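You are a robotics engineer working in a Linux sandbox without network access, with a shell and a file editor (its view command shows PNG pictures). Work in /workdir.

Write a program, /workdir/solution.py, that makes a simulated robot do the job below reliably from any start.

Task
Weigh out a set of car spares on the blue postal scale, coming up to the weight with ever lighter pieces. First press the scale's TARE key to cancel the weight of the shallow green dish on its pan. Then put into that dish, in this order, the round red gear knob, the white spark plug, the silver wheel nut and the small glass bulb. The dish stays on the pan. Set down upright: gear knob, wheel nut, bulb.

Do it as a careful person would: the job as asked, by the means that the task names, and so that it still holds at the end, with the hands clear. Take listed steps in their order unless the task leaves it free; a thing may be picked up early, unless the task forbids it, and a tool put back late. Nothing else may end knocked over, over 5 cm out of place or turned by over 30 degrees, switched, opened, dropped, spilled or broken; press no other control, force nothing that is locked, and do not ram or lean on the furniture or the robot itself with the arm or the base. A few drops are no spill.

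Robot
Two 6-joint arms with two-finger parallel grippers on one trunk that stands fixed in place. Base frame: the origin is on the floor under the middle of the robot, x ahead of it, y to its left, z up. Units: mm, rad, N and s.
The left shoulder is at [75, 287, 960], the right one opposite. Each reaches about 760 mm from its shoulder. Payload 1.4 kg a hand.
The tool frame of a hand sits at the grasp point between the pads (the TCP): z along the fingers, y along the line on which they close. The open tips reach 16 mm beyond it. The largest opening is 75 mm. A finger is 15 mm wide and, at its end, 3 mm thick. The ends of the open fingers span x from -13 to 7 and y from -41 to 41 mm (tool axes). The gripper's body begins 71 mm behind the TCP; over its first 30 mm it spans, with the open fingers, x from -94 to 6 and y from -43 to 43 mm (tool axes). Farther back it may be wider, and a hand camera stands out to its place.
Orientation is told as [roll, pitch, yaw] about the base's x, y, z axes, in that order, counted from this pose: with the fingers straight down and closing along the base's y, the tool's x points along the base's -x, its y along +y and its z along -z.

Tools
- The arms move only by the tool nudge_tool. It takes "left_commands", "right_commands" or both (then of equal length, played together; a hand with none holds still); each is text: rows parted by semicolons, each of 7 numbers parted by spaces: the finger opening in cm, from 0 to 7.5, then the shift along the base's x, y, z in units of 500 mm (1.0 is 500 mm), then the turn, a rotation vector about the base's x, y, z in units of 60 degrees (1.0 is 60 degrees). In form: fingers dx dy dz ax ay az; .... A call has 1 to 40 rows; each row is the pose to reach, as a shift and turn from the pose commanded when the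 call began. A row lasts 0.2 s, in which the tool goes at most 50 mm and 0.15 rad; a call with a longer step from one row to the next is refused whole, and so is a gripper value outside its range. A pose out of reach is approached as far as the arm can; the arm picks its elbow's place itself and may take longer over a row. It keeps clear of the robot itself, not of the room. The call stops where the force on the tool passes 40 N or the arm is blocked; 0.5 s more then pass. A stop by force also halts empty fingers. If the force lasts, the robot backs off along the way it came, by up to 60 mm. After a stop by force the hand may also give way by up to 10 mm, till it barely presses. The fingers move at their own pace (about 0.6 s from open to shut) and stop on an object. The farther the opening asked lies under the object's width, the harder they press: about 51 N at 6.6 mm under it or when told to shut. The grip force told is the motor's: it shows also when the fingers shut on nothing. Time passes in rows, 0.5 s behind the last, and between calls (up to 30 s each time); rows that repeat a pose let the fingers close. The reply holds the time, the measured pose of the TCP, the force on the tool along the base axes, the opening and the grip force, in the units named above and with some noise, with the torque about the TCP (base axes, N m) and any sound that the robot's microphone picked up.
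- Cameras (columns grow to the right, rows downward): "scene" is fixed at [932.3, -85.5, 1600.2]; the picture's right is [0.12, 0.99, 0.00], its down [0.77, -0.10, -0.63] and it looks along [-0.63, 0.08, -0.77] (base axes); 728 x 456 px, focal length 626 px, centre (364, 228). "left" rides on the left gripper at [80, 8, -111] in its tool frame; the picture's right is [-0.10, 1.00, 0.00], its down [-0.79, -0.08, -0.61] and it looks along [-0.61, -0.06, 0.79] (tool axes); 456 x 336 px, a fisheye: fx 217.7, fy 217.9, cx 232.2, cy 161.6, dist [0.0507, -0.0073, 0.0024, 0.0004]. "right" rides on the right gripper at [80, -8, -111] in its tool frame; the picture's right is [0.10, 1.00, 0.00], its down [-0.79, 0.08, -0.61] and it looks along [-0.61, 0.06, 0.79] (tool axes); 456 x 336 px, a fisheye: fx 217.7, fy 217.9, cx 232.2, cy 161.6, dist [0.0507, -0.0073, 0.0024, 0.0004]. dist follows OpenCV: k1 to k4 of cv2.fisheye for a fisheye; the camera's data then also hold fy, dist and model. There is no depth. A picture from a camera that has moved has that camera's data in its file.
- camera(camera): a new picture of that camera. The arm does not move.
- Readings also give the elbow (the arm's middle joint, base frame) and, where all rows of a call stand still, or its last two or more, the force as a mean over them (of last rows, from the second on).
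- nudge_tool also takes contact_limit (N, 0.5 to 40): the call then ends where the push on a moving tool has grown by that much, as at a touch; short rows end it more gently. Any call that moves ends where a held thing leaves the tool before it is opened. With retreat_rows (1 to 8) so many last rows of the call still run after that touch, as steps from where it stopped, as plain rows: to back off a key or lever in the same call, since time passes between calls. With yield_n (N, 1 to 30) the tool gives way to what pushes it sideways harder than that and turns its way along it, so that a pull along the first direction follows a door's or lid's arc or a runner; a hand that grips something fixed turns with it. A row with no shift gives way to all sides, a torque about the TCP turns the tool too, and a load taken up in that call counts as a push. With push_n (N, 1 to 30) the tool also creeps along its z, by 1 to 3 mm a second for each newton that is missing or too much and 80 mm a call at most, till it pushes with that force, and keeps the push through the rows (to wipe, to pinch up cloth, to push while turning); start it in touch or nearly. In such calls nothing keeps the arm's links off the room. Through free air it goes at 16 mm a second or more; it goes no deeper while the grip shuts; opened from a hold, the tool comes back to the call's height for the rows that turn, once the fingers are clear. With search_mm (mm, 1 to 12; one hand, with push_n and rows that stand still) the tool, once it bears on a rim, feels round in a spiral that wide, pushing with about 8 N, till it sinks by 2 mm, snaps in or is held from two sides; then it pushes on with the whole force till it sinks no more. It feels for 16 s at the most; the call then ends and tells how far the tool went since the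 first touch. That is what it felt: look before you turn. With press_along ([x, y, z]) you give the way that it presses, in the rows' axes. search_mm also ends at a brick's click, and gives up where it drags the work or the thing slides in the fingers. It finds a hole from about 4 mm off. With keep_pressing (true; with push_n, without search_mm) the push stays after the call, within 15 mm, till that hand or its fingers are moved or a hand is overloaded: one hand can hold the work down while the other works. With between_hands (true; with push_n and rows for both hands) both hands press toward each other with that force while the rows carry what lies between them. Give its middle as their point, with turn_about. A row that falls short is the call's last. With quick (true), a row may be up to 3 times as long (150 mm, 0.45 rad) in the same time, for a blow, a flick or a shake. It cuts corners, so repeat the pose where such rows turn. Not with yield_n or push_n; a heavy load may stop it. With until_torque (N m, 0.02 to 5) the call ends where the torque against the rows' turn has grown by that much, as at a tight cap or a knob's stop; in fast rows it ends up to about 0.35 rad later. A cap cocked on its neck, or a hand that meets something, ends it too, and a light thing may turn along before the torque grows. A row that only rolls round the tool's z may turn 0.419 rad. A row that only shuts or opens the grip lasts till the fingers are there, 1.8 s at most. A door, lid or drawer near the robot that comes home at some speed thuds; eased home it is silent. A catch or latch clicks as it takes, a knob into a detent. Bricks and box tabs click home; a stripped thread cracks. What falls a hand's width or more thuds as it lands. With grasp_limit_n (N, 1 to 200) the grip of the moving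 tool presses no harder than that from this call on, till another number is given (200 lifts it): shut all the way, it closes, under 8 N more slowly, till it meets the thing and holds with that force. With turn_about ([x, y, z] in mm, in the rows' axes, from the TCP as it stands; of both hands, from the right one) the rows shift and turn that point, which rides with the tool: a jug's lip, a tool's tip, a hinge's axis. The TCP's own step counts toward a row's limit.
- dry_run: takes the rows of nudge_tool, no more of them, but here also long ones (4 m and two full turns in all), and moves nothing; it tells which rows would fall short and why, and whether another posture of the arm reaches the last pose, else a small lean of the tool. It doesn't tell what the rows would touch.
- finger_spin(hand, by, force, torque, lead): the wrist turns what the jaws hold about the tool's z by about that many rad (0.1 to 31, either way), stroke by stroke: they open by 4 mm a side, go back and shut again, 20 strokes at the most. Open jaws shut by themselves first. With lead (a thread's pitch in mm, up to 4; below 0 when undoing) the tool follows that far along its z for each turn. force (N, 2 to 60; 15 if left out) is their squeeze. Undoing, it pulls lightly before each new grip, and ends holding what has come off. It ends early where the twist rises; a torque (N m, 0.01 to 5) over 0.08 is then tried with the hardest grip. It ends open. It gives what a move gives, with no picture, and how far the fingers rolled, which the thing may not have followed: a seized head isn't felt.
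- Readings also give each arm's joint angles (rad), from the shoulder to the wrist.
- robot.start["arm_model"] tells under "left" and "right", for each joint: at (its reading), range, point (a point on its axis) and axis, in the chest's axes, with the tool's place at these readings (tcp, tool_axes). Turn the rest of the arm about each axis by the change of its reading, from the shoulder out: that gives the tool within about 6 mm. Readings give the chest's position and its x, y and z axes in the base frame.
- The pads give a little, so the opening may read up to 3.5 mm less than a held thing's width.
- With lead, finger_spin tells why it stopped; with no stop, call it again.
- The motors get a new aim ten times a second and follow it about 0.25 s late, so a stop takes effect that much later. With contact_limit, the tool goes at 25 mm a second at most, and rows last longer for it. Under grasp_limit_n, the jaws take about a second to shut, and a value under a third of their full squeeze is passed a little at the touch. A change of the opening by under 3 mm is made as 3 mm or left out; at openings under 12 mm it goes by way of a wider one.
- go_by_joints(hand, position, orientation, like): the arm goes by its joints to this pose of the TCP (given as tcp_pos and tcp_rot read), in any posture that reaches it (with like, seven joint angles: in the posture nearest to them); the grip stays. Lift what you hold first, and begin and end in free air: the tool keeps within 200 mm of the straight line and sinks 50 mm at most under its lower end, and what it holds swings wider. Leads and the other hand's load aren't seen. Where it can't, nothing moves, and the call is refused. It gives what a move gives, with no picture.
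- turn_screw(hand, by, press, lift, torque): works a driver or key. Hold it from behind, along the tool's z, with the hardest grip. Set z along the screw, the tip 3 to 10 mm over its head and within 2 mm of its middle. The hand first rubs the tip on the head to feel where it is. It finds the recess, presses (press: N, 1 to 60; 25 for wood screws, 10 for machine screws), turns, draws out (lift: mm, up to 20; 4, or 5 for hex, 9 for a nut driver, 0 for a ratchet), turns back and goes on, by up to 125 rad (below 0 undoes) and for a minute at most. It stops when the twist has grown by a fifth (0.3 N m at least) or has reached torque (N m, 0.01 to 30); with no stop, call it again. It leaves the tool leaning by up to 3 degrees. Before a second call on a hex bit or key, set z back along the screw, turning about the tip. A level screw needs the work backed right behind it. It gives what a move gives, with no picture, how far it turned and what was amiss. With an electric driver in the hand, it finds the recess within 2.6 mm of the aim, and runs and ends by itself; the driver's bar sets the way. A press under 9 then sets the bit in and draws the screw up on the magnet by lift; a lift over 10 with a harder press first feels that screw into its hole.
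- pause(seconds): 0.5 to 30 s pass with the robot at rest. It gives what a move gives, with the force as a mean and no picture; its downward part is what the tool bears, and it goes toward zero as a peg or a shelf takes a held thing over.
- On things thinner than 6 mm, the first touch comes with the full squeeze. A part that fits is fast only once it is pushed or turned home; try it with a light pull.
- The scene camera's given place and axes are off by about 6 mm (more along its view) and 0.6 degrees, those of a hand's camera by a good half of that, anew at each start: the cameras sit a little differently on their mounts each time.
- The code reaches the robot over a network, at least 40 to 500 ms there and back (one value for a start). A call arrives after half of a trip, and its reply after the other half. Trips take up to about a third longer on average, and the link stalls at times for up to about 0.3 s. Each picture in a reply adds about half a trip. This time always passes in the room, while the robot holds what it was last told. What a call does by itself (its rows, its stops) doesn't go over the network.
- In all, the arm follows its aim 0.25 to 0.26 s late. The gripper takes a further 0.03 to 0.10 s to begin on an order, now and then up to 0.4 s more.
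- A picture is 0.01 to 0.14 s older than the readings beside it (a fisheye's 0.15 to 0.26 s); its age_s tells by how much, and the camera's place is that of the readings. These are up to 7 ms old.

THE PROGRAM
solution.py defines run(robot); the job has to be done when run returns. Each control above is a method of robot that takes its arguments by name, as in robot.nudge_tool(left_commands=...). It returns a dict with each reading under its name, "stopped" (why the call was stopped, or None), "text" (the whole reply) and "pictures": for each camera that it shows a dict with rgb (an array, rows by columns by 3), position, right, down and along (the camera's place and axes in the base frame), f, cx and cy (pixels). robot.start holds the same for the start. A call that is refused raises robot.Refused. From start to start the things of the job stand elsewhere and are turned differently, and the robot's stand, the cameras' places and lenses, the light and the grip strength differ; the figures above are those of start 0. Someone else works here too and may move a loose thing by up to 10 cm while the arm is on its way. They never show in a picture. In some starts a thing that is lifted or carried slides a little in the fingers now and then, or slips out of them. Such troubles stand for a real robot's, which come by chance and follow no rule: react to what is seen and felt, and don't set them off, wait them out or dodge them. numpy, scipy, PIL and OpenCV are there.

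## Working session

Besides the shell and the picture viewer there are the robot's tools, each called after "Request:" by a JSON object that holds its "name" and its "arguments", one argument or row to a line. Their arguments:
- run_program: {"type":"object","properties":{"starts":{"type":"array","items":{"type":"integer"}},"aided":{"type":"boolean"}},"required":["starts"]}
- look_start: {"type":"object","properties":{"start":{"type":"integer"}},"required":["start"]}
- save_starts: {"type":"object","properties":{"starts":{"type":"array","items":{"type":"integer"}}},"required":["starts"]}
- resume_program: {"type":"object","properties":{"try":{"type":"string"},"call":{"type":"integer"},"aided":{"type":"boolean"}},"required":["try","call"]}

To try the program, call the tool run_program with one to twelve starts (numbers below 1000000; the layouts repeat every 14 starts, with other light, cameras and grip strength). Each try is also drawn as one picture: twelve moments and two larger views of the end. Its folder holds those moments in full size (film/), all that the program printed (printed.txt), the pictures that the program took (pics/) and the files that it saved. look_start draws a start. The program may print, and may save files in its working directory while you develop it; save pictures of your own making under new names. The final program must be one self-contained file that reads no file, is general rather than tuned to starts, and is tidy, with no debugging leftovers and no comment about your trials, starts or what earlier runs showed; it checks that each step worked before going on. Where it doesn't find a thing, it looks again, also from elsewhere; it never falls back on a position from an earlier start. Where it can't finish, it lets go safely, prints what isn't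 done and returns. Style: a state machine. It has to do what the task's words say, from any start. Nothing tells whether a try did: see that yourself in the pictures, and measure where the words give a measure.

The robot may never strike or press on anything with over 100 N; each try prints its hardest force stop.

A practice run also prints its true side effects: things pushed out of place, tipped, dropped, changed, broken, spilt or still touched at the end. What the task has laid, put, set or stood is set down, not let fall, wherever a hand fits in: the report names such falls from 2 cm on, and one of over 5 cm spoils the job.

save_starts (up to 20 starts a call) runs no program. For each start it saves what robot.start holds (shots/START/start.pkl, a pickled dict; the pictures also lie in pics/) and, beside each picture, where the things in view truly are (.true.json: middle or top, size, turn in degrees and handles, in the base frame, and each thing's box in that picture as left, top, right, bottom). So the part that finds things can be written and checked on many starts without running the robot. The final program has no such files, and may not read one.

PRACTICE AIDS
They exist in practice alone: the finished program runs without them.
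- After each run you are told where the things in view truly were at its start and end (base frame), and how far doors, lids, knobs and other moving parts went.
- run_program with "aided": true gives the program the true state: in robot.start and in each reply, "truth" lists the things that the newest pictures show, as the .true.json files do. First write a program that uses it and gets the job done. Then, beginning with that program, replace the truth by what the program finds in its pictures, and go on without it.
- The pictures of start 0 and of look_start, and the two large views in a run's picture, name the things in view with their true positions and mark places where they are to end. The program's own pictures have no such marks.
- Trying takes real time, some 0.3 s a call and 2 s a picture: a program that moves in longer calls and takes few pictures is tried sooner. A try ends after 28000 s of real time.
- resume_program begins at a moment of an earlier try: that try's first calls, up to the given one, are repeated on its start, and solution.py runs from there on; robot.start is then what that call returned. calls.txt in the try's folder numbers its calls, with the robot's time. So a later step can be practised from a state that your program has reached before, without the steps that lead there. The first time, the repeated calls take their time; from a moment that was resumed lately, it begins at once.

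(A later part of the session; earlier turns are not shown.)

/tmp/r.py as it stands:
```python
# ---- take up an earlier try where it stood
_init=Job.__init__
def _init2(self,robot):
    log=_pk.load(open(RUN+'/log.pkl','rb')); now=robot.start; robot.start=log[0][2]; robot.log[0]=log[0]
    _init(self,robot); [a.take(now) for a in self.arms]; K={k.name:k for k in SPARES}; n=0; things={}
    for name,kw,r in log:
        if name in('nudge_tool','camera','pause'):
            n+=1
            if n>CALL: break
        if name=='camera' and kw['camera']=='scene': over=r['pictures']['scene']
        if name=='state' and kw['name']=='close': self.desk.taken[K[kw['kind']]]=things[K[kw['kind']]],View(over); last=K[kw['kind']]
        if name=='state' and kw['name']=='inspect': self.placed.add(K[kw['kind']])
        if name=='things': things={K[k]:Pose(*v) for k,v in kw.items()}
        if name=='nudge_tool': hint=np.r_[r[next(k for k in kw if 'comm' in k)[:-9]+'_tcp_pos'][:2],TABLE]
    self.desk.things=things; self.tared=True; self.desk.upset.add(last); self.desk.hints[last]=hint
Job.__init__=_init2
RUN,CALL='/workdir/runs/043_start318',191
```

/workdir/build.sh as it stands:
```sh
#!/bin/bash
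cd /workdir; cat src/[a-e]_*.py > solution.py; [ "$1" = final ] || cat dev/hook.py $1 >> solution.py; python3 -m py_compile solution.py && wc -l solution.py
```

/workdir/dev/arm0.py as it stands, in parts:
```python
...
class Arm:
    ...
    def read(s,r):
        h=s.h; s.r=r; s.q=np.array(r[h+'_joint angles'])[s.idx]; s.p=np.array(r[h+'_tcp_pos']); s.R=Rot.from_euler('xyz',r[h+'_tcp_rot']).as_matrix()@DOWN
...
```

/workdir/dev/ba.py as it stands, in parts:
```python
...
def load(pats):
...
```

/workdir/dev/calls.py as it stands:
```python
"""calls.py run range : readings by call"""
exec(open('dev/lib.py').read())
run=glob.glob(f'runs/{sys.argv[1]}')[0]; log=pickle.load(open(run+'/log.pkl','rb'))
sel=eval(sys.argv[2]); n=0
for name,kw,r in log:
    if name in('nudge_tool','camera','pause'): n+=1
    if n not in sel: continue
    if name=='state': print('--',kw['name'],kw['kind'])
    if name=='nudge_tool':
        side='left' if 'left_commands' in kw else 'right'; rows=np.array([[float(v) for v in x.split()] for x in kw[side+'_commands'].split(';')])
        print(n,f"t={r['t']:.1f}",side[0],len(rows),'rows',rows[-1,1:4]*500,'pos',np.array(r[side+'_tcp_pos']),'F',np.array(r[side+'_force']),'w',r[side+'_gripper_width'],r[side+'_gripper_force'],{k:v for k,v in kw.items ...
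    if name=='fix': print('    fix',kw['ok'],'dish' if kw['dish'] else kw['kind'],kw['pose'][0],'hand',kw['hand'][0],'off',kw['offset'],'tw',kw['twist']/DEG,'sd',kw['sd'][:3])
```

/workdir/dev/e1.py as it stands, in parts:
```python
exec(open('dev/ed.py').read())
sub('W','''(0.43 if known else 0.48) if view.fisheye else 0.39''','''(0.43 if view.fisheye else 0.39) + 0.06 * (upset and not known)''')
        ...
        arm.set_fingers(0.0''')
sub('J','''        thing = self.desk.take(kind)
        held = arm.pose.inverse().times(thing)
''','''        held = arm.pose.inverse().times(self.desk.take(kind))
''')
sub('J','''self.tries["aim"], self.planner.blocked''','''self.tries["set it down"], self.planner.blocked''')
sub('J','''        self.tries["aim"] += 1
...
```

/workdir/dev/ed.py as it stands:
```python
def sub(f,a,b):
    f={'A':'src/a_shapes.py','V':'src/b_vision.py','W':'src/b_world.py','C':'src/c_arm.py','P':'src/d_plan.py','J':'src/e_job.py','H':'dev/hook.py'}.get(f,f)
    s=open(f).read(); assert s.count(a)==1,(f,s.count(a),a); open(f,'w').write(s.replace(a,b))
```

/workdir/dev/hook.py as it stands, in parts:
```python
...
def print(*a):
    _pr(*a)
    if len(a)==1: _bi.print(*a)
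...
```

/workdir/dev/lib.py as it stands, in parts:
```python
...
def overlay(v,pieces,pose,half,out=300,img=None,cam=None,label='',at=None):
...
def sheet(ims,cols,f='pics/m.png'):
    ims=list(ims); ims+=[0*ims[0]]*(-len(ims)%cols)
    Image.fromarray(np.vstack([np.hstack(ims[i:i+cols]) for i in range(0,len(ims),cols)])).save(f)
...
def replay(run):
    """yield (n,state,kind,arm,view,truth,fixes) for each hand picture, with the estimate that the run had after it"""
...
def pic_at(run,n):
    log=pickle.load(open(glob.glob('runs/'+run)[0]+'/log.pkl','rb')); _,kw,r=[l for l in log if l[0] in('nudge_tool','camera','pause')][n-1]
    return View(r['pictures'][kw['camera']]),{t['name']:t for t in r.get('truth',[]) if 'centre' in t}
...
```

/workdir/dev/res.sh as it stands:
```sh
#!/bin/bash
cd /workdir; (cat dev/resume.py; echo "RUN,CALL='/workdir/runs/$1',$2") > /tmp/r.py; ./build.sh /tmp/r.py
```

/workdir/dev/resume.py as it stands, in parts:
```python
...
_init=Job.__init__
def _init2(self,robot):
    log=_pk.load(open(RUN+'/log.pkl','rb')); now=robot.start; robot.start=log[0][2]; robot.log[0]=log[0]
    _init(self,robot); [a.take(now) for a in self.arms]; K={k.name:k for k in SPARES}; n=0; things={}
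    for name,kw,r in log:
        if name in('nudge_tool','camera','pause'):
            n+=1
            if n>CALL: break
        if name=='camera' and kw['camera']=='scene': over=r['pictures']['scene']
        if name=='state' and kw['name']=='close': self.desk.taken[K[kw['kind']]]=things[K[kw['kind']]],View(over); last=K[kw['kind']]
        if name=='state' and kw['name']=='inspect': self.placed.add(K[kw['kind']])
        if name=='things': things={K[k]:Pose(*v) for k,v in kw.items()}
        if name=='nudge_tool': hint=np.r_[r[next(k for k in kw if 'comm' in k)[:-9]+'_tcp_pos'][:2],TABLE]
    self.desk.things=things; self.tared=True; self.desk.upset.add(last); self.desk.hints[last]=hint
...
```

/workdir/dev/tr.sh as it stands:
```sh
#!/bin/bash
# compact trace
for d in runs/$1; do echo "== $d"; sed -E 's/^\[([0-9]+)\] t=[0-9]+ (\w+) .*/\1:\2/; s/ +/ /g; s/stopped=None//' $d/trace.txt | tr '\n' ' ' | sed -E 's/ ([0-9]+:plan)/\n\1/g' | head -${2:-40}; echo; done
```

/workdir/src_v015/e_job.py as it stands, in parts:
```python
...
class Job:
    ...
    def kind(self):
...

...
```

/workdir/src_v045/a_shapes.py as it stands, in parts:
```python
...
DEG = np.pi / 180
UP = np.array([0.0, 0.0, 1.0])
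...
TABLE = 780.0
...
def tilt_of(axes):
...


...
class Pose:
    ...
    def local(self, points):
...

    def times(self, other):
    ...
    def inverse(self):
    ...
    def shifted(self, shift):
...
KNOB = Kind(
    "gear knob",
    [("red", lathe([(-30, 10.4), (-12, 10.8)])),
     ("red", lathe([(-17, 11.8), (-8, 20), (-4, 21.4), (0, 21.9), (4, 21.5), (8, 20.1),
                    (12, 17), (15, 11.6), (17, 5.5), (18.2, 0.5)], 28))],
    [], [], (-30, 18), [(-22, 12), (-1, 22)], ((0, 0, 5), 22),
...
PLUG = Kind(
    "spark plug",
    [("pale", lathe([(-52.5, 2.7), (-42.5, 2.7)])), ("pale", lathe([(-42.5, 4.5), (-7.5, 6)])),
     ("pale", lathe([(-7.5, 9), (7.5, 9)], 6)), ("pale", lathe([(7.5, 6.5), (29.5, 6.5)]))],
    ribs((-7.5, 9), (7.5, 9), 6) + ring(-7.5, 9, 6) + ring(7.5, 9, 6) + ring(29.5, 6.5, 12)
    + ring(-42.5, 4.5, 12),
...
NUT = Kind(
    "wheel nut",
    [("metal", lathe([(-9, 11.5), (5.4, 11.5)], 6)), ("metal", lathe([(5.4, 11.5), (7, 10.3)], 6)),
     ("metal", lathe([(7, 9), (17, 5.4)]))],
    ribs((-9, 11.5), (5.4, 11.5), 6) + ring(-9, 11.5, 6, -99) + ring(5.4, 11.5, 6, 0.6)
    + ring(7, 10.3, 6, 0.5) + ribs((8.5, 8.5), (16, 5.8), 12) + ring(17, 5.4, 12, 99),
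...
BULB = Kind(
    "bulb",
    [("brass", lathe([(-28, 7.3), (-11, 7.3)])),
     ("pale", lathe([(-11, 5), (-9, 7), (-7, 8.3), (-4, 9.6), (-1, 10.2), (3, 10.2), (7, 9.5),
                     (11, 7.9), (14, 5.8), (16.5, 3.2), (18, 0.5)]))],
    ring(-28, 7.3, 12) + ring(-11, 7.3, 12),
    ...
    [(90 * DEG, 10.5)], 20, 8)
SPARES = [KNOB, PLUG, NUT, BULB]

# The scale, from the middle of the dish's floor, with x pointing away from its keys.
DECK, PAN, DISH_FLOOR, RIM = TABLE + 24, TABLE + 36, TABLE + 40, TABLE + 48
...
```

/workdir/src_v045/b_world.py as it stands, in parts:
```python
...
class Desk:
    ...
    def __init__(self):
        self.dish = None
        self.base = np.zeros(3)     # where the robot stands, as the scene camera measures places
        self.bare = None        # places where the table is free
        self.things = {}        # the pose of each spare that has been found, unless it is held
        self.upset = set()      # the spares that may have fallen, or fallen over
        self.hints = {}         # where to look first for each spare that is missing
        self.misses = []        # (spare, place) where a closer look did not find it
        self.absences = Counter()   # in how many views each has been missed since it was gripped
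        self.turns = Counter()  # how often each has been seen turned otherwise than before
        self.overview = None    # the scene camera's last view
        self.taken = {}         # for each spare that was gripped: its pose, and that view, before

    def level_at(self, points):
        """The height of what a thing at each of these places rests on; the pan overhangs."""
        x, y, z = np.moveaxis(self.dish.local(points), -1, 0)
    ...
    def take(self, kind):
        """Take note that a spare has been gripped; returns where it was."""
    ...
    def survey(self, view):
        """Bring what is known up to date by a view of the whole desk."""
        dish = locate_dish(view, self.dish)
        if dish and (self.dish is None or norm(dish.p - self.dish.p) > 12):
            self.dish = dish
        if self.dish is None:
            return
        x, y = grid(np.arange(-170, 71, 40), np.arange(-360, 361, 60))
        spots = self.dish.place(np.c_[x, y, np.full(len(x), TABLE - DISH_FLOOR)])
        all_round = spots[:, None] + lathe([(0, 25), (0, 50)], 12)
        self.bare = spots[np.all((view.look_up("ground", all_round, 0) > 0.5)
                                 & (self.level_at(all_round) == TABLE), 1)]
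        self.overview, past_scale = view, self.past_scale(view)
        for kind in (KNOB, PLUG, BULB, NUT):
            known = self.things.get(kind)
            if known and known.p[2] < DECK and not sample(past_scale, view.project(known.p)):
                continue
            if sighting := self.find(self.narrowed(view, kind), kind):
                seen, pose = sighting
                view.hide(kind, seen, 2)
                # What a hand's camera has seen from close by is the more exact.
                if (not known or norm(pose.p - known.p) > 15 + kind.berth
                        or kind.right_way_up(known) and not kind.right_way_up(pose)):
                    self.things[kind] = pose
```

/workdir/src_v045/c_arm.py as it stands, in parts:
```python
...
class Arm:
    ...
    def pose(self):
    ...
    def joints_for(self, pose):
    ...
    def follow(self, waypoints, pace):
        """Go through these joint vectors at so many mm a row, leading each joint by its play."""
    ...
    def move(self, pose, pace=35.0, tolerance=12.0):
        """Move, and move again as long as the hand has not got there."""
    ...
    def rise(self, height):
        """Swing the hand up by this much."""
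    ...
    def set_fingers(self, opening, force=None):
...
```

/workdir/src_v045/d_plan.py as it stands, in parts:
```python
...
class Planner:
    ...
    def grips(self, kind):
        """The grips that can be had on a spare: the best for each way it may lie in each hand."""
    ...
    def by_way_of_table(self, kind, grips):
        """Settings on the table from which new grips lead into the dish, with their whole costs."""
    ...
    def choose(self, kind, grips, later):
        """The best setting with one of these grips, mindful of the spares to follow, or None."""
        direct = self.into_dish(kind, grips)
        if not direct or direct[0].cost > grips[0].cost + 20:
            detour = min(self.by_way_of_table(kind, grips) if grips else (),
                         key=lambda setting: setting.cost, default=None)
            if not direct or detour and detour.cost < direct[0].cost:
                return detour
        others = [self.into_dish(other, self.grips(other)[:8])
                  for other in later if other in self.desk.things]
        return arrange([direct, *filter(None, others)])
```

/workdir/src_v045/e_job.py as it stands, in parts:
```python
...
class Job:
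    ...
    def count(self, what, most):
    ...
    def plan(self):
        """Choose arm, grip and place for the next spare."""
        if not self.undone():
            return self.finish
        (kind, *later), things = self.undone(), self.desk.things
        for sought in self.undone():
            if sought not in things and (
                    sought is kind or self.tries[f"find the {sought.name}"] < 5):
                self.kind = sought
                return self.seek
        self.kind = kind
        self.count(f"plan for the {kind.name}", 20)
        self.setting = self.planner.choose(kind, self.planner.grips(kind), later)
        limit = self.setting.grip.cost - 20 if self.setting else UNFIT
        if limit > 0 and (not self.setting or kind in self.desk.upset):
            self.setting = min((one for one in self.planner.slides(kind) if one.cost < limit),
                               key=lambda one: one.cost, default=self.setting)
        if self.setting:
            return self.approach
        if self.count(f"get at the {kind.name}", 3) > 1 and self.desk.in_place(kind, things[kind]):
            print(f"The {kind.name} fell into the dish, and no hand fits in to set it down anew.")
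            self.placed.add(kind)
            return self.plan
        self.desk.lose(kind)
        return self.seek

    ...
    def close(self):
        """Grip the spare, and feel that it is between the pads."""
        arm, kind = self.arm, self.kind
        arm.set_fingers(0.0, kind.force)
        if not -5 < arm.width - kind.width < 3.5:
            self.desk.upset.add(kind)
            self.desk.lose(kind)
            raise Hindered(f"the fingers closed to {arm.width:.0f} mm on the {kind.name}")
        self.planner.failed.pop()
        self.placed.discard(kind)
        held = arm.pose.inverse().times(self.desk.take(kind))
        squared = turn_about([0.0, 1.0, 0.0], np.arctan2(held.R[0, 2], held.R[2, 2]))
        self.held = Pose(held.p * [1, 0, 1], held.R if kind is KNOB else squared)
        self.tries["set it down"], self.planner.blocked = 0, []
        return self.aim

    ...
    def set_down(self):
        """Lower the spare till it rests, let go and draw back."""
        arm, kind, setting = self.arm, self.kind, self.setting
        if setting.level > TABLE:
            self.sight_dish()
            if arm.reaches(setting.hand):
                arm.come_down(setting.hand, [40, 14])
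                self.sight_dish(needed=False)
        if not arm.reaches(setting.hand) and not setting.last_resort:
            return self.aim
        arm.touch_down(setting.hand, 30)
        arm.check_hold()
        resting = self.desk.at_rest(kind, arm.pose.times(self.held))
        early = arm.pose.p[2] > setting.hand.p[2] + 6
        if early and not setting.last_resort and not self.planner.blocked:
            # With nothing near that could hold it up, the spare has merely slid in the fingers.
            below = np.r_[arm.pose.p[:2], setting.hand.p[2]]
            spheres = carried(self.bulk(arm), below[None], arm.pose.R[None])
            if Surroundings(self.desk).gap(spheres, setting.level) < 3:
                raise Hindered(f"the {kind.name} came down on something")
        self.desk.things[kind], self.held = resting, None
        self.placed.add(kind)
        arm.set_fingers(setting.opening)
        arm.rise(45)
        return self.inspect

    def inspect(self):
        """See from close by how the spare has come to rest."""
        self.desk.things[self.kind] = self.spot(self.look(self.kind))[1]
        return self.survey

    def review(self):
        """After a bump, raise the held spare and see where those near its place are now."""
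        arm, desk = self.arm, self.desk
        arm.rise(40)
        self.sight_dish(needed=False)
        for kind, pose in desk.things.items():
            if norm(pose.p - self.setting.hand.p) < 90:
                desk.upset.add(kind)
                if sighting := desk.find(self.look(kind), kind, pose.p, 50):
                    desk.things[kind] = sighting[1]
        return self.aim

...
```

View /workdir/pics/m.png

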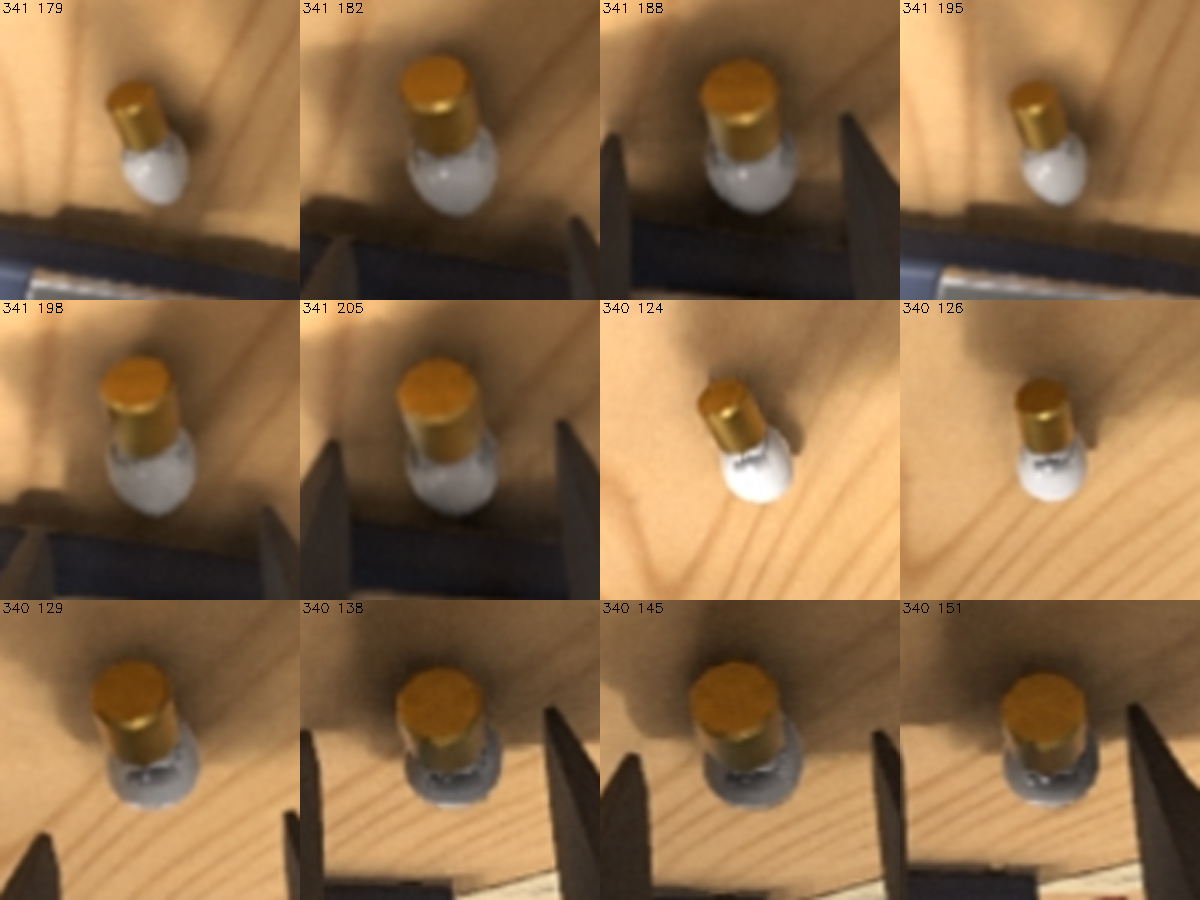

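```bash
cd /workdir && cat > dev/track.py <<'E'
"""track.py run name : where a thing truly was, by call"""
exec(open('dev/lib.py').read())
log=pickle.load(open(glob.glob('runs/'+sys.argv[1])[0]+'/log.pkl','rb')); n=0; last={}; st=''
for name,kw,r in log:
    if name in('nudge_tool','camera','pause'): n+=1
    if name=='state': st=kw['name']+' '+str(kw['kind'])
    if isinstance(r,dict):
        for t in r.get('truth',[]):
            if 'centre' in t and any(s in t['name'] for s in sys.argv[2:]):
                now=(tuple(t['centre']),t['yaw'])
                if last.get(t['name'],(0,))[0]!=now: print(f"(last seen {last.get(t['name'],(0,0))[1]})",n,st,t['name'],now,t.get('size'))
                last[t['name']]=now,n
E
python3 dev/track.py '046*341' bulb nut; python3 dev/calls.py '046*341' 'range(99,128)' | cut -c1-170
```

```text
(last seen 0) 0  wheel nut ((521.0, 242.0, 793.0), -18.0) [23.0, 20.0, 26.0]
(last seen 0) 0  tail lamp bulb ((548.0, 168.0, 790.0), -127.0) [18.0, 46.0, 21.0]
(last seen 97) 98 close wheel nut wheel nut ((520.0, 240.0, 793.0), -20.0) [23.0, 20.0, 26.0]
(last seen 98) 99 carry wheel nut wheel nut ((527.0, 240.0, 814.0), -20.0) [23.0, 20.0, 26.0]
(last seen 99) 100 carry wheel nut wheel nut ((598.0, 173.0, 790.0), -172.0) [23.0, 20.0, 26.0]
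(last seen 99) 100 carry wheel nut tail lamp bulb ((531.0, 149.0, 789.0), 40.0) [18.0, 46.0, 21.0]
(last seen 125) 126 close wheel nut wheel nut ((593.0, 172.0, 790.0), -174.0) [23.0, 20.0, 26.0]
(last seen 126) 127 carry wheel nut wheel nut ((597.0, 172.0, 802.0), -174.0) [23.0, 20.0, 26.0]
(last seen 127) 128 carry wheel nut wheel nut ((599.0, 172.0, 809.0), -174.0) [23.0, 20.0, 26.0]
(last seen 128) 129 carry wheel nut wheel nut ((504.0, 234.0, 834.0), -15.0) [23.0, 20.0, 26.0]
(last seen 129) 130 set_down wheel nut wheel nut ((493.0, 237.0, 802.0), -14.0) [23.0, 20.0, 26.0]
(last seen 130) 131 set_down wheel nut wheel nut ((492.0, 237.0, 800.0), -14.0) [23.0, 20.0, 26.0]
(last seen 131) 132 set_down wheel nut wheel nut ((493.0, 237.0, 800.0), -15.0) [23.0, 20.0, 26.0]
(last seen 132) 133 set_down wheel nut wheel nut ((489.0, 237.0, 791.0), -15.0) [23.0, 20.0, 26.0]
(last seen 133) 134 set_down wheel nut wheel nut ((489.0, 237.0, 790.0), -15.0) [23.0, 20.0, 26.0]
(last seen 134) 135 set_down wheel nut wheel nut ((488.0, 237.0, 790.0), -15.0) [23.0, 20.0, 26.0]
(last seen 135) 136 set_down wheel nut wheel nut ((489.0, 236.0, 790.0), -15.0) [23.0, 20.0, 26.0]
(last seen 158) 159 close wheel nut wheel nut ((483.0, 237.0, 790.0), -16.0) [23.0, 20.0, 26.0]
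(last seen 159) 160 carry wheel nut wheel nut ((492.0, 239.0, 810.0), -16.0) [23.0, 20.0, 26.0]
(last seen 160) 161 carry wheel nut wheel nut ((603.0, -31.0, 900.0), -100.0) [23.0, 20.0, 26.0]
(last seen 162) 163 set_down wheel nut wheel nut ((604.0, -18.0, 849.0), -100.0) [23.0, 20.0, 26.0]
(last seen 164) 165 set_down wheel nut wheel nut ((607.0, -14.0, 847.0), -100.0) [23.0, 20.0, 26.0]
(last seen 165) 166 set_down wheel nut wheel nut ((608.0, -14.0, 842.0), -99.0) [23.0, 20.0, 26.0]
(last seen 166) 167 set_down wheel nut wheel nut ((608.0, -14.0, 839.0), -99.0) [23.0, 20.0, 26.0]
(last seen 168) 169 set_down wheel nut wheel nut ((609.0, -14.0, 839.0), -99.0) [23.0, 20.0, 26.0]
(last seen 169) 170 set_down wheel nut wheel nut ((606.0, -12.0, 833.0), -99.0) [23.0, 20.0, 26.0]
(last seen 188) 189 close bulb tail lamp bulb ((527.0, 147.0, 789.0), -132.0) [18.0, 46.0, 21.0]
(last seen 189) 190 carry bulb tail lamp bulb ((532.0, 146.0, 789.0), -55.0) [18.0, 46.0, 21.0]
(last seen 205) 206 close bulb tail lamp bulb ((531.0, 146.0, 789.0), -163.0) [18.0, 46.0, 21.0]
(last seen 206) 207 carry bulb tail lamp bulb ((537.0, 144.0, 810.0), -15.0) [18.0, 46.0, 21.0]
(last seen 207) 208 carry bulb tail lamp bulb ((556.0, -21.0, 870.0), -43.0) [18.0, 46.0, 21.0]
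(last seen 209) 210 set_down bulb tail lamp bulb ((557.0, -19.0, 844.0), -44.0) [18.0, 46.0, 21.0]
(last seen 211) 212 set_down bulb tail lamp bulb ((559.0, -15.0, 841.0), -75.0) [18.0, 46.0, 21.0]
(last seen 212) 213 set_down bulb tail lamp bulb ((557.0, -13.0, 829.0), -148.0) [18.0, 46.0, 21.0]
(last seen 213) 214 set_down bulb tail lamp bulb ((557.0, -14.0, 829.0), -151.0) [18.0, 46.0, 21.0]
(last seen 214) 215 set_down bulb tail lamp bulb ((557.0, -13.0, 831.0), -126.0) [18.0, 46.0, 21.0]
(last seen 215) 216 set_down bulb tail lamp bulb ((557.0, -13.0, 829.0), 161.0) [18.0, 46.0, 21.0]
99 t=249.4 l 4 rows [ 9.  -1.  26.4] pos [525.7 239.2 815.5] F [ 2.8 -0.9 -2.2] w 19.6 11.4  
100 t=251.6 l 18 rows [  73.4 -257.1   67.9] pos [585.9 139.4 849.1] F [1.8 0.2 1.7] w 4.4 0.1  stopped in row 7 (left hand): the held thing left the tool; the commanded 
-- recover wheel nut
101 t=253.6 l 6 rows [ 7.2 -2.2 44.9] pos [591.3 138.3 883.6] F [ 0.8 -1.1 -1.9] w 0.0 29.4  
-- survey wheel nut
102 t=257.4 l 15 rows [-371.4  153.2  109.4] pos [ 223.1  290.2 1002.7] F [ 2.1 -1.2  1.6] w 0.0 29.5  
-- plan wheel nut
-- approach wheel nut
104 t=273.1 l 15 rows [ 359.7  -81.8 -130.9] pos [579.5 208.8 877.2] F [-6.7 -1.1  0. ] w 75.0 0.0  
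    fix True wheel nut [599.1 177.4 790. ] hand [579.5 215.1 883.7] off [0.  6.3 6.5] tw [-0.1 -1.9  1.6] sd [4.5 5.3 3.9]
-- descend wheel nut
106 t=277.8 l 3 rows [0. 0. 0.] pos [581.4 207.1 873.9] F [-4.4 -1.  -0.6] w 51.0 0.1  
107 t=280.4 l 9 rows [ 22.8 -34.1 -55.8] pos [606.7 176.6 825.9] F [-0.5  0.6  1.7] w 51.0 0.0  
    fix True wheel nut [598.9 177.6 790. ] hand [608.2 182.8 828.9] off [1.5 6.2 3. ] tw [ 0.6 -1.7  1.8] sd [3.6 4.8 2.2]
109 t=284.6 l 3 rows [-10.    0.9 -20.6] pos [596.5 175.6 801.8] F [1.7 0.2 1.7] w 51.0 0.2  
110 t=286.6 l 6 rows [ -4.8   0.6 -15.1] pos [594.  175.4 795.4] F [3.8 0.1 4.2] w 50.9 0.0  
111 t=288.2 l 4 rows [ -4.6   0.5 -13.2] pos [593.4 174.2 795.4] F [-3.5  0.7  5.4] w 50.9 0.1  
112 t=289.6 l 3 rows [ 7.5 -1.4 22.3] pos [593.  172.5 797.1] F [-2.1 -0.5  1.6] w 51.0 0.0  
    fix True wheel nut [598.4 176.7 790. ] hand [597.2 181.9 797.7] off [4.2 9.4 0.6] tw [ 1.7 -0.6 -0.1] sd [3.6 4.  0.6]
114 t=295.2 l 3 rows [ 1.2 -3.9 18.3] pos [589.7 172.6 797.7] F [-6.2  0.8 -2.6] w 51.0 0.0  
115 t=297.1 l 6 rows [ -4.6   0.6 -15. ] pos [591.2 172.6 799.4] F [-6.8  0.2  0.4] w 51.0 0.1  
116 t=298.7 l 4 rows [ -3.4   0.4 -10.2] pos [590.2 172.5 795.9] F [-2.   1.6  2.5] w 51.0 0.2  
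117 t=300.2 l 4 rows [-2.4  0.3 -6.9] pos [590.2 172.8 795.5] F [-6.5  1.1  3.9] w 51.0 0.0  
118 t=301.6 l 3 rows [ 5.6  1.3 14.1] pos [590.4 173.1 795.8] F [-5.3  1.   2.7] w 51.0 0.1  
    fix True wheel nut [598.5 177.2 790. ] hand [591.9 179.1 799. ] off [1.5 6.  3.2] tw [ 1.2 -0.7  0.8] sd [3.6 3.8 0.6]
120 t=309.3 l 2 rows [5.6 4.5 6.1] pos [593.9 176.6 800.6] F [-8.5 -0.6 -0.1] w 51.0 0.1  
121 t=310.5 l 2 rows [ 2.4 -1.4 10.3] pos [594.6 176.6 801.1] F [ 1.3 -0.4 -0.3] w 51.0 0.0  
122 t=312.4 l 6 rows [ -6.5   0.7 -21. ] pos [593.7 176.5 795.6] F [-6.7  0.1  0.9] w 51.0 0.1  
123 t=314.0 l 4 rows [-2.4  0.3 -6.9] pos [593.4 176.  795.2] F [2.7 0.9 3.4] w 51.1 0.1  
124 t=315.5 l 3 rows [ 3.8 -2.3 12.1] pos [593.4 175.2 795.6] F [ 3.2 -0.1  1.9] w 51.0 0.2  
    fix True wheel nut [598.5 177.3 790. ] hand [594.5 180.4 798.4] off [1.1 5.2 2.8] tw [ 1.4 -0.2  1.6] sd [3.6 3.8 0.6]
-- close wheel nut
126 t=323.8 l 3 rows [0. 0. 0.] pos [591.6 175.1 795. ] F [2.7 0.5 2.4] w 22.0 15.8 {'grasp_limit_n': 15} 
-- aim wheel nut
-- carry wheel nut
127 t=326.4 l 4 rows [ 7.4 -0.9 26. ] pos [595.5 175.3 807.4] F [10.3 -0.3 -1.6] w 22.0 15.4  
```

```bash
cd /workdir && cat > /tmp/w.py <<'E'
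import glob,re,collections
W=collections.defaultdict(list)
for f in sorted(glob.glob('runs/0[2-4]*/trace.txt')):
    t=open(f).read()
    for m in re.finditer(r'close ([a-z ]+).*\n\s*width ([\d.]+)',t): W[m[1].strip()].append((float(m[2]),f.split('/')[1]))
for k,v in W.items():
    print(k,sorted(collections.Counter(round(w*2)/2 for w,_ in v).items()))
    if 'bulb' in k: print([x for x in v if x[0]>18.2])
E
python3 /tmp/w.py; grep -A1 close runs/046_start341/trace.txt | head -4; cat dev/drop2.py
```

```text
gear knob [(41.0, 12), (41.5, 11), (42.0, 6), (42.5, 10), (43.0, 149)]
spark plug [(14.0, 1), (14.5, 159), (15.0, 4), (16.0, 1), (17.0, 7), (17.5, 1)]
wheel nut [(0.0, 2), (19.0, 2), (19.5, 149), (20.5, 2), (21.0, 2), (21.5, 1), (22.0, 11), (22.5, 5)]
bulb [(17.5, 129), (18.0, 15), (21.0, 2)]
[(20.8, '046_start341'), (20.8, '046_start341')]
[28] t=70 close gear knob
width 43.0
--
[62] t=159 close spark plug
# ---- emulated slip of the plug near the edge of the dish
_carry=Job.carry
def carry(self):
    d=self.robot.__dict__
    if self.kind is not PLUG or 'dropped' in d: return _carry(self)
    d['dropped']=1; rng=np.random.default_rng(int(self.robot.start['pictures']['scene']['rgb'].sum())); arm=self.arm; S=self.setting
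    arm.rise(20); at=self.desk.dish.place([rng.uniform(-45,15),rng.uniform(-88,-55),50])
    R=turn_about(UP,rng.uniform(-0.3,0.3))@S.hand.R
    self.travel(arm,Pose(at-R@self.held.p,R)); arm.set_fingers(26); arm.set_fingers(0.0); raise Hindered('test drop')
Job.carry=carry
```

```bash
cd /workdir && python3 - <<'E'
exec(open('dev/ed.py').read())
sub('A','''SPARES = [KNOB, PLUG, NUT, BULB]
''','''SPARES = [KNOB, PLUG, NUT, BULB]
ROLLED_WIDTH = 19.7     # a bulb that is wider than this between the pads has rolled onto its side
''')
sub('W','''        self.taken = {}         # for each spare that was gripped: its pose, and that view, before
''','''        self.taken = {}         # for each spare that was gripped: its pose, and that view, before
        self.origins = {}       # the place from which each has come, should it have rolled
        self.roll = 0           # the way, along its y, in which the held bulb is to be rolled back
''')
sub('W','''                    self.things[kind] = pose
''','''                    self.things[kind] = pose
                self.origins.setdefault(kind, pose.p)
''')
sub('P','''        if not direct or direct[0].cost > grips[0].cost + 20:
            detour = min(self.by_way_of_table(kind, grips) if grips else (),
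                         key=lambda setting: setting.cost, default=None)
            if not direct or detour and detour.cost < direct[0].cost:
                return detour
''','''        if not direct or self.desk.roll or direct[0].cost > grips[0].cost + 20:
            detour = min(self.by_way_of_table(kind, grips) if grips else (),
                         key=lambda setting: setting.cost, default=None)
            if not direct or detour and (self.desk.roll or detour.cost < direct[0].cost):
                return detour
''')
sub('J','''        held = arm.pose.inverse().times(self.desk.take(kind))
        squared''','''        thing = self.desk.take(kind)
        if kind is BULB and arm.width > ROLLED_WIDTH and self.tries["roll the bulb back"] < 3:
            self.desk.roll = np.sign(thing.local(self.desk.origins.get(kind, thing.p))[1])
        self.desk.origins[kind], held = thing.p, arm.pose.inverse().times(thing)
        squared''')
sub('J','''        arm.set_fingers(setting.opening)
        arm.rise(45)
        return self.inspect

    def inspect(self):''','''        arm.set_fingers(setting.opening)
        if self.desk.roll and setting.level == TABLE and not setting.last_resort:
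            return self.roll_back
        arm.rise(45)
        return self.inspect

    def roll_back(self):
        """Right the bulb that has just been let go, by a rising stroke of one finger."""
        arm, desk, start = self.arm, self.desk, self.arm.pose
        way = desk.roll * desk.things[BULB].R[:, 1]
        self.tries["roll the bulb back"] += 1
        desk.things[BULB] = desk.things[BULB].shifted(BULB.width * way)
        desk.origins[BULB] = start.p + 100 * way
        arm.set_fingers(46)
        stroke = [start.shifted(12 * way + 2 * UP), start.shifted(48 * way + 27 * UP)]
        arm.follow([arm.joints_for(pose) for pose in stroke], pace=4)
        arm.move(start.shifted(20 * way + 50 * UP), pace=10)
        return self.inspect

    def inspect(self):''')
sub('J','''        self.kind = kind
        self.count(f"plan for''','''        self.kind, self.desk.roll = kind, 0
        self.count(f"plan for''')
E
cat dev/hook.py | sed -n 1,80p | cut -c1-200
```

```text
# ======== DEV HOOK
import pickle as _pk, traceback as _tb, time as _tm
import builtins as _bi
_txt=open('trace.txt','w')
def _pr(*a): _bi.print(*a,file=_txt,flush=True)
def print(*a):
    _pr(*a)
    if len(a)==1: _bi.print(*a)
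class _Spy:
    def __init__(s,r): s.r=r; s.start=r.start; s.Refused=r.Refused; s.log=[('start',{},r.start)]; s.job=None; s.t=0
    def __getattr__(s,n):
        def f(**kw):
            r=getattr(s.r,n)(**kw); s.log.append((n,kw,r)); s.t=r.get('t',s.t)
            if n=='nudge_tool':
                ex=[l for l in r['text'].split('\n') if any(w in l for w in ('sound','reach','click','thud','heard'))]
                if r['stopped'] or ex: _pr(f'   {[e[:100] for e in ex] or str()}')
            return r
        return f
_fo=fit_outline
def fit_outline(*a,**k):
    global _share
    r=_fo(*a,**k); _share=r[2]; return r
_fix=Arm.fix
def _fix2(self,view,known,*a):
    res=_fix(self,view,known,*a); S=self.robot
    S.log.append(('fix',dict(side=self.side,ok=res is not None,share=_share,pose=((res or known).p,(res or known).R),cam=(view.pose.p,view.pose.R),hand=(self.pose.p,self.pose.R),offset=self.offset,twi
    return res
_fd=fit_dish
def fit_dish(*a):
    r=_fd(*a); _pr('dish',round(r[2],2)); return r
_rd=read_display
def read_display(*a):
    r=_rd(*a); _pr('display',r); return r
_fr=fit_resting; _seen=[]
def fit_resting(*a):
    r=_fr(*a); _seen.extend(r); return r
_df=Desk.find
def _find(self,*a):
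    _seen.clear(); r=_df(self,*a); _pr('fit',r and round(next(s for p,s in _seen if p is r[0]),2)); return r
Desk.find=_find
_td=Arm.touch_down
def _touch(self,pose,spare):
    _td(self,pose,spare); _pr('rest',(self.pose.p-pose.p).round(1))
Arm.touch_down=_touch
_sf=Arm.set_fingers
def _fingers(self,opening,force=None):
    _sf(self,opening,force)
    if force: _pr('width',self.width)
Arm.set_fingers=_fingers
def _ang(R):
    h=bearing(R[:,1])-np.pi/2; z=attitude(h).T@R[:,2]
    return f"h{wrap(h)/DEG:.0f} l{np.arctan2(z[0],-z[2])/DEG:.0f}"+(f" r{np.arcsin(R[2,1])/DEG:.0f}" if abs(R[2,1])>.02 else '')
def _wrap(name):
    f=getattr(Job,name)
    def g(self):
        S=self.robot; _pr(f'[{sum(l[0] in ("nudge_tool","camera","pause") for l in S.log)}] t={S.t:.0f} {name} {self.kind.name if self.kind else ""}')
        S.log.append(('state',dict(name=name,kind=self.kind and self.kind.name),None))
        r=f(self)
        if (name=='plan' and r.__name__=='approach') or name=='aim':
            s=self.setting; _pr(f'    {s.grip.arm.side[0]} '+('SLIDE ' if s.way is not None else '')+(f'{_ang(self.grip_pose().R)} o{s.grip.opening:.0f} {self.desk.things[self.kind].p.round()}' if nam
        S.log.append(('things',{k.name:(p.p,p.R) for k,p in self.desk.things.items()},None))
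        return r
    g.__name__=name; setattr(Job,name,g)
def run(robot):
    Arm.fix=_fix2
    for n in STATES:
        if hasattr(Job,n) and not hasattr(getattr(Job,n),'_w'): _wrap(n); getattr(Job,n)._w=1
    S=_Spy(robot)
    try:
        S.job=Job(S); S.job.run()
    except Exception: _tb.print_exc()
    finally: _pk.dump(S.log,open('log.pkl','wb'))
STATES='survey seek tare plan approach slide descend close aim carry set_down inspect recover review finish'.split()
```

```bash
cd /workdir && sed -i "s/set_down inspect recover/set_down roll_back inspect recover/" dev/hook.py && sed -i "s/if name=='things': things={K\[k\]:Pose(\*v) for k,v in kw.items()}/if name=='things': things={K[k]:Pose(*v) for k,v in kw.items()}; [self.desk.origins.setdefault(k,v.p) for k,v in things.items()]/" dev/resume.py && dev/res.sh 046_start341 173
```

```text
2115 solution.py
```

Request:
{"name": "resume_program", "arguments": {
  "try": "046_start341",
  "call": 173,
  "aided": true
}}

```text
start 341: the program ran to its end; ended at 660 s after 51 calls; force stops 0; side effects: bulb1 tipped; picture: runs/047_start341/film.png
truly, at the start (base frame, mm): postal scale tare key middle [492.0, -54.0, 809.0], slid to -0.0 (shut 0.0, open 3.0); gear knob middle [640.0, -182.0, 804.0], turned -45.0 degrees; coin dish top [601.0, 11.0, 819.0], turned 5.0 degrees; spark plug middle [534.0, -292.0, 789.0], turned -154.0 degrees; wheel nut middle [521.0, 242.0, 793.0], turned -18.0 degrees; tail lamp bulb middle [548.0, 168.0, 790.0], turned -127.0 degrees; postal scale middle [573.0, 9.0, 798.0], turned -85.0 degrees; coin dish middle [601.0, 11.0, 822.0], turned 5.0 degrees
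truly, at the end (base frame, mm): postal scale tare key middle [492.0, -54.0, 809.0], slid to -0.0 (shut 0.0, open 3.0); gear knob middle [650.0, 3.0, 844.0], turned -30.0 degrees; coin dish top [601.0, 11.0, 819.0], turned 5.0 degrees; spark plug middle [584.0, 34.0, 829.0], turned -89.0 degrees; wheel nut middle [606.0, -12.0, 833.0], turned -99.0 degrees; tail lamp bulb middle [483.0, 260.0, 789.0], turned -138.0 degrees
truly, parts that move: postal scale tare key slides from 0 (shut) to 3 (open) mm: -0 at the start, -0 to 3 on the way, -0 at the end
Giving up: too many tries to get at the wheel nut
Not done: wheel nut, bulb
```

```bash
cd /workdir; ls runs | tail -3; dev/tr.sh 047_start341 | cut -c1-420; python3 dev/track.py '047*341' bulb
```

```text
046_start340
046_start341
047_start341
== runs/047_start341
0:survey fit 0.75 fit 0.7 fit 0.75 fit 0.42
1:plan 1:seek dish 0.76 dish 0.77 fit None 8:survey fit 0.74 fit 0.7 fit 0.75 fit None
10:plan 10:seek fit None 12:survey fit 0.75 fit 0.7 fit 0.75 fit 0.45
14:plan 14:seek dish 0.78 dish 0.74 fit 0.63
21:plan  l h-60 l30 o50 [537. 147. 790.]>h-45 l30 c3/6 at [-45. -18. 11.] 21:approach fit 0.81 23:descend fit 0.81 rest [-0.3 0. 0.8] fit 0.69 31:close width 20.8 32:aim  l >h0 l30 c3/18 at [-90. 240. -30.] 32:carry 34:set_down rest [-0.7 -0.1 2.3] 42:roll_back 45:inspect fit 0.84 46:survey fit 0.75 fit 0.7 fit 0.64 fit 0.42
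48:plan 48:seek fit 0.48
50:plan Giving up: too many tries to get at the wheel nut 50:finish Not done: wheel nut, bulb 
(last seen 0) 0  tail lamp bulb ((548.0, 168.0, 790.0), -127.0) [18.0, 46.0, 21.0]
(last seen 0) 1 survey None tail lamp bulb ((531.0, 149.0, 789.0), 40.0) [18.0, 46.0, 21.0]
(last seen 31) 32 close bulb tail lamp bulb ((528.0, 148.0, 789.0), 178.0) [18.0, 46.0, 21.0]
(last seen 32) 33 carry bulb tail lamp bulb ((533.0, 147.0, 802.0), -45.0) [18.0, 46.0, 21.0]
(last seen 33) 34 carry bulb tail lamp bulb ((500.0, 232.0, 832.0), -15.0) [18.0, 46.0, 21.0]
(last seen 34) 35 set_down bulb tail lamp bulb ((486.0, 238.0, 796.0), -25.0) [18.0, 46.0, 21.0]
(last seen 35) 36 set_down bulb tail lamp bulb ((486.0, 237.0, 797.0), -32.0) [18.0, 46.0, 21.0]
(last seen 36) 37 set_down bulb tail lamp bulb ((491.0, 237.0, 801.0), -21.0) [18.0, 46.0, 21.0]
(last seen 37) 38 set_down bulb tail lamp bulb ((488.0, 238.0, 799.0), -21.0) [18.0, 46.0, 21.0]
(last seen 38) 39 set_down bulb tail lamp bulb ((482.0, 239.0, 789.0), -38.0) [18.0, 46.0, 21.0]
(last seen 39) 40 set_down bulb tail lamp bulb ((483.0, 239.0, 789.0), -94.0) [18.0, 46.0, 21.0]
(last seen 40) 41 set_down bulb tail lamp bulb ((483.0, 239.0, 789.0), -104.0) [18.0, 46.0, 21.0]
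(last seen 41) 42 set_down bulb tail lamp bulb ((483.0, 239.0, 789.0), 89.0) [18.0, 46.0, 21.0]
(last seen 43) 44 roll_back bulb tail lamp bulb ((483.0, 260.0, 789.0), -138.0) [18.0, 46.0, 21.0]
```

```bash
cd /workdir && sed -n '/^def fit_sighting/,/^def fit_dish/p' src/b_vision.py; cat > /tmp/n.py <<'E'
exec(open('dev/lib.py').read())
run=glob.glob('runs/'+sys.argv[1])[0]; sel=eval(sys.argv[2]); kind={k.name.split()[-1]:k for k in SPARES}[sys.argv[3]]
log=pickle.load(open(run+'/log.pkl','rb')); n=0; after={}
for name,kw,r in log:
    if name in('nudge_tool','camera','pause'): n+=1
    if name=='things' and kind.name in kw: after.setdefault(n,Pose(*kw[kind.name]))
hv={n:v for n,_,_,_,v,_,_ in replay(run) if n in sel}; ims=[]
for n in sel:
    v=hv.get(n) or pic_at(sys.argv[1],n)[0]; P=after[min(k for k in after if k>=n)]
    ims.append(overlay(v,kind.pieces,P,36 if v.fisheye else 24,260,label=f'{n} {P.p.round()} t{tilt_of(P.R[:,2])/DEG:.0f}'))
sheet(ims,4)
E
cp /tmp/n.py dev/believed.py; python3 dev/believed.py '047*341' '[1,8,10,12,14,21,48,50]' nut
```

```text
def fit_sighting(view, seen, poses, covariance, range_error):
    """Fit a state x, with this prior covariance, whose poses(x) are those of camera and body,
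    to the pose at which the view shows the body. Returns the state and its covariance."""
    def misfit(x):
        camera, body = poses(x)
        shown = view.pose.times(camera.inverse()).times(body)
        stretch = norm(seen.p - view.pose.p) / norm(shown.p - view.pose.p) - 1
        return np.r_[(view.project(seen.p) - view.project(shown.p)) / 0.6, stretch / range_error,
                     turn_vector(seen.R @ shown.R.T)[2] / (2 * DEG)]

    state = np.zeros(len(covariance))
    for _ in range(3):
        slopes = np.transpose([misfit(state) - misfit(state + 1e-3 * e)
                               for e in np.eye(len(state))]) / 1e-3
        gain = covariance @ slopes.T @ np.linalg.inv(slopes @ covariance @ slopes.T + np.eye(4))
        state = gain @ (misfit(state) + slopes @ state)
    return state, covariance - gain @ slopes @ covariance


def fit_outline(view, pieces, poses, covariance, reaches, start):
    """Likewise fit the state to the body's outline, seeking edges within ever fewer pixels.

    Also returns the share of the visible outline that was found.
    """
    size = len(covariance)
    spread = np.linalg.cholesky(covariance + 1e-12 * np.eye(size))
    colours = np.array([colour for colour, _ in pieces])
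    state = np.linalg.solve(spread, start)

    def pixels_at(x, points):
        camera, body = poses(spread @ x)
        return view.project(body.place(points), camera)

    def pixel_slopes(points):
        return np.stack([pixels_at(state + 0.01 * e, points) - pixels_at(state, points)
                         for e in np.eye(size)], -1) / 0.01

    for reach in reaches:
        camera, body = poses(spread @ state)
        points, normals, piece = outline(view, camera, pieces, body)
        pixels = pixels_at(state, points)
        shift, clarity = find_edges(view, pixels, normals, colours[piece], reach)
        if clarity.sum() < 5:
            return np.zeros(size), covariance, 0.0
        # Blur makes each piece look a little fatter or thinner, which is fitted along.
        slopes = np.c_[np.einsum("nk,nks->ns", normals, pixel_slopes(points)),
                       0.4 * np.eye(len(pieces))[piece]]
        prior = np.r_[state, np.zeros(len(pieces))]
        noise, step = max(0.35, reach / 5), np.zeros(len(prior))
        for leeway in (4, 3, 2, 2, 1.5, 1.5):
            misfit = shift - slopes @ step
            weight = clarity / (1 + (misfit / (leeway * noise)) ** 2) / noise ** 2
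            weight *= min(1.0, 30 / clarity.sum())
            information = np.eye(len(prior)) + slopes.T @ (slopes * weight[:, None])
            step = np.linalg.solve(information, slopes.T @ (weight * shift) - prior)
        state += step[:size]
        in_view = sample(view.free, pixels) > 0.9
        share = np.sum(clarity * (np.abs(misfit) < 1)) / max(in_view.sum(), 0.2 * len(in_view))
    return spread @ state, spread @ np.linalg.inv(information)[:size, :size] @ spread.T, share


def refine(view, pieces, pose, spreads, reaches=(6, 4, 3, 2, 1.5, 1.5)):
    """Fit a body's pose, given how far it may shift and turn along and about each axis."""
    def poses(x):
        return view.pose, Pose(pose.p + x[:3], turn(x[3:]) @ pose.R)

    covariance = np.diag(np.square(spreads))
    state, _, share = fit_outline(view, pieces, poses, covariance, reaches, np.zeros(6))
    return poses(state)[1], share


def edge_directions(view):
    """For each pixel: the doubled direction across its edge, scaled by the edge's clarity,
    and a credit where the pixel is hidden."""
    down, right = np.gradient(cv2.GaussianBlur(np.log(view.rgb + 20), (0, 0), 0.5), axis=(0, 1))
    tensor = np.dstack([part.mean(2) for part in (right ** 2 - down ** 2, 2 * right * down,
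                                                  right ** 2 + down ** 2)])
    tensor = cv2.GaussianBlur(tensor, (0, 0), 0.5)
    size = np.sqrt(tensor[..., 2]) + 1e-6
    scale = view.free / size / (cv2.dilate(size, np.ones((3, 3))) + 0.02)
    return np.dstack([tensor[..., :2] * scale[..., None], 0.25 * (1 - view.free)])


def edge_score(directions, pixels, normals):
    """How well the picture's edges at these pixels run across the normals, weighted by length."""
    angle, weight = 2 * bearing(normals), norm(normals) / norm(normals).sum()
    wanted = np.c_[np.cos(angle) * weight, np.sin(angle) * weight, weight]
    return np.einsum("...nk,nk->...", sample(directions, pixels), wanted)


def foot_score(view, directions, knob):
    """Above zero if the knob's foot shows against its ball as it would in this pose, else below."""
    if knob.local(view.pose.p)[2] > KNOB.ends[0]:
        return 0.0
    rim = view.project(knob.place(lathe([(KNOB.ends[0], 10.4)], 36)))
    normals = unit((np.roll(rim, 1, 0) - np.roll(rim, -1, 0))[:, ::-1] * [1, -1])
    inner = np.argsort(norm(rim - view.project(knob.p)))[:14]
    return max(edge_score(directions, (rim + shift * normals)[inner], normals[inner])
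               for shift in (-1, 0, 1)) - 0.35


def fit_knob(view, ball):
    """Fit the knob, standing and fallen every way; returns the poses with their scores."""
    region = view.cover(ball + lathe([(-42, 18), (-18, 42), (18, 42), (42, 18)], 8)) * view.free
    red = cv2.morphologyEx(view.maps["red"], cv2.MORPH_CLOSE, np.ones((7, 7))) * region
    directions, fits = edge_directions(view), []
    for tilt, _ in KNOB.rests:
        for R in attitude(np.arange(0, 360 if tilt else 1, 15) * DEG, tilt):
            pose, share = refine(view, KNOB.pieces, Pose(ball, R), [10] * 3 + [0.06] * 3)
            shape = region * np.any([view.cover(pose.place(p), 0) for _, p in KNOB.pieces], 0)
            overlap = np.minimum(shape, red).sum() / (np.maximum(shape, red).sum() + 1)
            askew = abs(tilt_of(pose.R[:, 2]) - tilt)
            score = share * overlap + 0.3 * (foot_score(view, directions, pose) - askew)
            if tilt:
                R, score = attitude(bearing(pose.R[:, 2]), tilt), score - 0.06 - 0.025 * tilt
            fits.append((Pose(pose.p, R), score))
    return fits


def match(view, kind, poses, reach, step):
    """Slide each pose about in the picture; returns the best and its score.

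    What counts is that its edges run like the picture's, that the nut's base is plain, and
    in part that the colours are right: shiny things take theirs from all round.
    """
    directions = edge_directions(view)
    starts, ends, *faces = dashes(kind.creases)
    shifts = np.transpose(grid(*[np.arange(-reach, reach + 0.01, step)] * 2))
    best = (None, -1.0)
    for pose in poses:
        shown = np.any(np.sum((pose.local(view.pose.p) - starts) * faces, -1) > 0, 0)
        a, b = (view.project(pose.place(points[shown])) for points in (starts, ends))
        pixels, normals = (a + b) / 2, (b - a)[:, ::-1] * [1, -1]
        if kind is not NUT:
            rim, outward, _ = outline(view, view.pose, kind.pieces, pose)
            pixels = np.vstack([pixels, view.project(pose.place(rim))])
            normals = np.vstack([normals, 1.5 * outward])
        scores = edge_score(directions, pixels + shifts[:, None], normals)
        if kind is NUT and (facing := unit(pose.p - view.pose.p) @ pose.R[:, 2]) > 0:
            base = view.project(pose.place(lathe([(-9, 4), (-9, 7)], 12))) + shifts[:, None]
            marks = (norm(sample(directions, base)[..., :2]) ** 2
                     + 0.3 * sample(view.maps["pale"], base))
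            scores -= facing * (marks.mean(1) - 0.14)
        tops = np.argsort(-scores)[:40]
        centres = view.pose.p + norm(pose.p - view.pose.p) * view.rays(
            view.project(pose.p) + shifts[tops])
        scores = scores[tops] + 0.25 * likeness(view, kind, centres, pose.R[:, 2])
        if scores.max() > best[1]:
            best = (Pose(centres[scores.argmax()], pose.R), scores.max())
    return best


def match_thing(view, kind, near, yaws, rolls=(0,), within=9):
    """Fit a plug, nut or bulb within some mm of a pose, turned and rolled by about these angles."""
    def variants(pose, turns, rolls, stretches):
        return [Pose(view.pose.p + (pose.p - view.pose.p) * stretch,
                     attitude(yaw * DEG) @ pose.R @ attitude(roll * DEG))
                for yaw, roll, stretch in product(turns, rolls, stretches)]

    pose, reach = near, within * view.focal[0] / max(100, norm(near.p - view.pose.p))
    for *changes, reach, step in ((yaws, rolls, (0.94, 1, 1.06), reach, 1),
                                  ((-6, -3, 0, 3, 6), [0], (0.97, 1, 1.03), 2, 0.5),
                                  ((-1.5, 0, 1.5), [0], (0.98, 1, 1.02), 1, 0.25)):
        pose, score = match(view, kind, variants(pose, *changes), reach, step)
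    return pose, score


def blandness(view, kind, pose):
    """Nought if the picture has the colour and the contrast of a spare at this pose, else more."""
    inside = view.cover(pose.place(kind.points), 0) & (view.free > 0)
    if kind is KNOB or not inside.any():
        return 0.0
    return max(ramp(view.maps["metal"][inside].mean(), 0.13, 0.05),
               ramp(np.log(view.rgb[inside, 1] + 20).std(), 0.16, 0.12) if view.fisheye else 0)


def fit_resting(view, kind, near, may_have_fallen):
    """The poses in which a thing may rest near this one, each with how well it fits."""
    if kind is KNOB:
        return fit_knob(view, near.p)
    if kind is not NUT:
        return [match_thing(view, kind, near, range(-16, 17, 4), (0, 30)[:1 + may_have_fallen])]
    stands = NUT.right_way_up(near)
    fits = [match_thing(view, NUT, near if stands else Pose(near.p, np.eye(3)), range(-24, 25, 12))]
    if may_have_fallen:
        lying = Pose(near.p, attitude(NUT.yaw(near), 90 * DEG))
        fits += [match_thing(view, NUT, lying, yaws, (0, 30), 14)
                 for yaws in (range(-15, 16, 15), range(30, 331, 15))]
    return fits


def fit_dish(view, dish, poses, covariance):
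```

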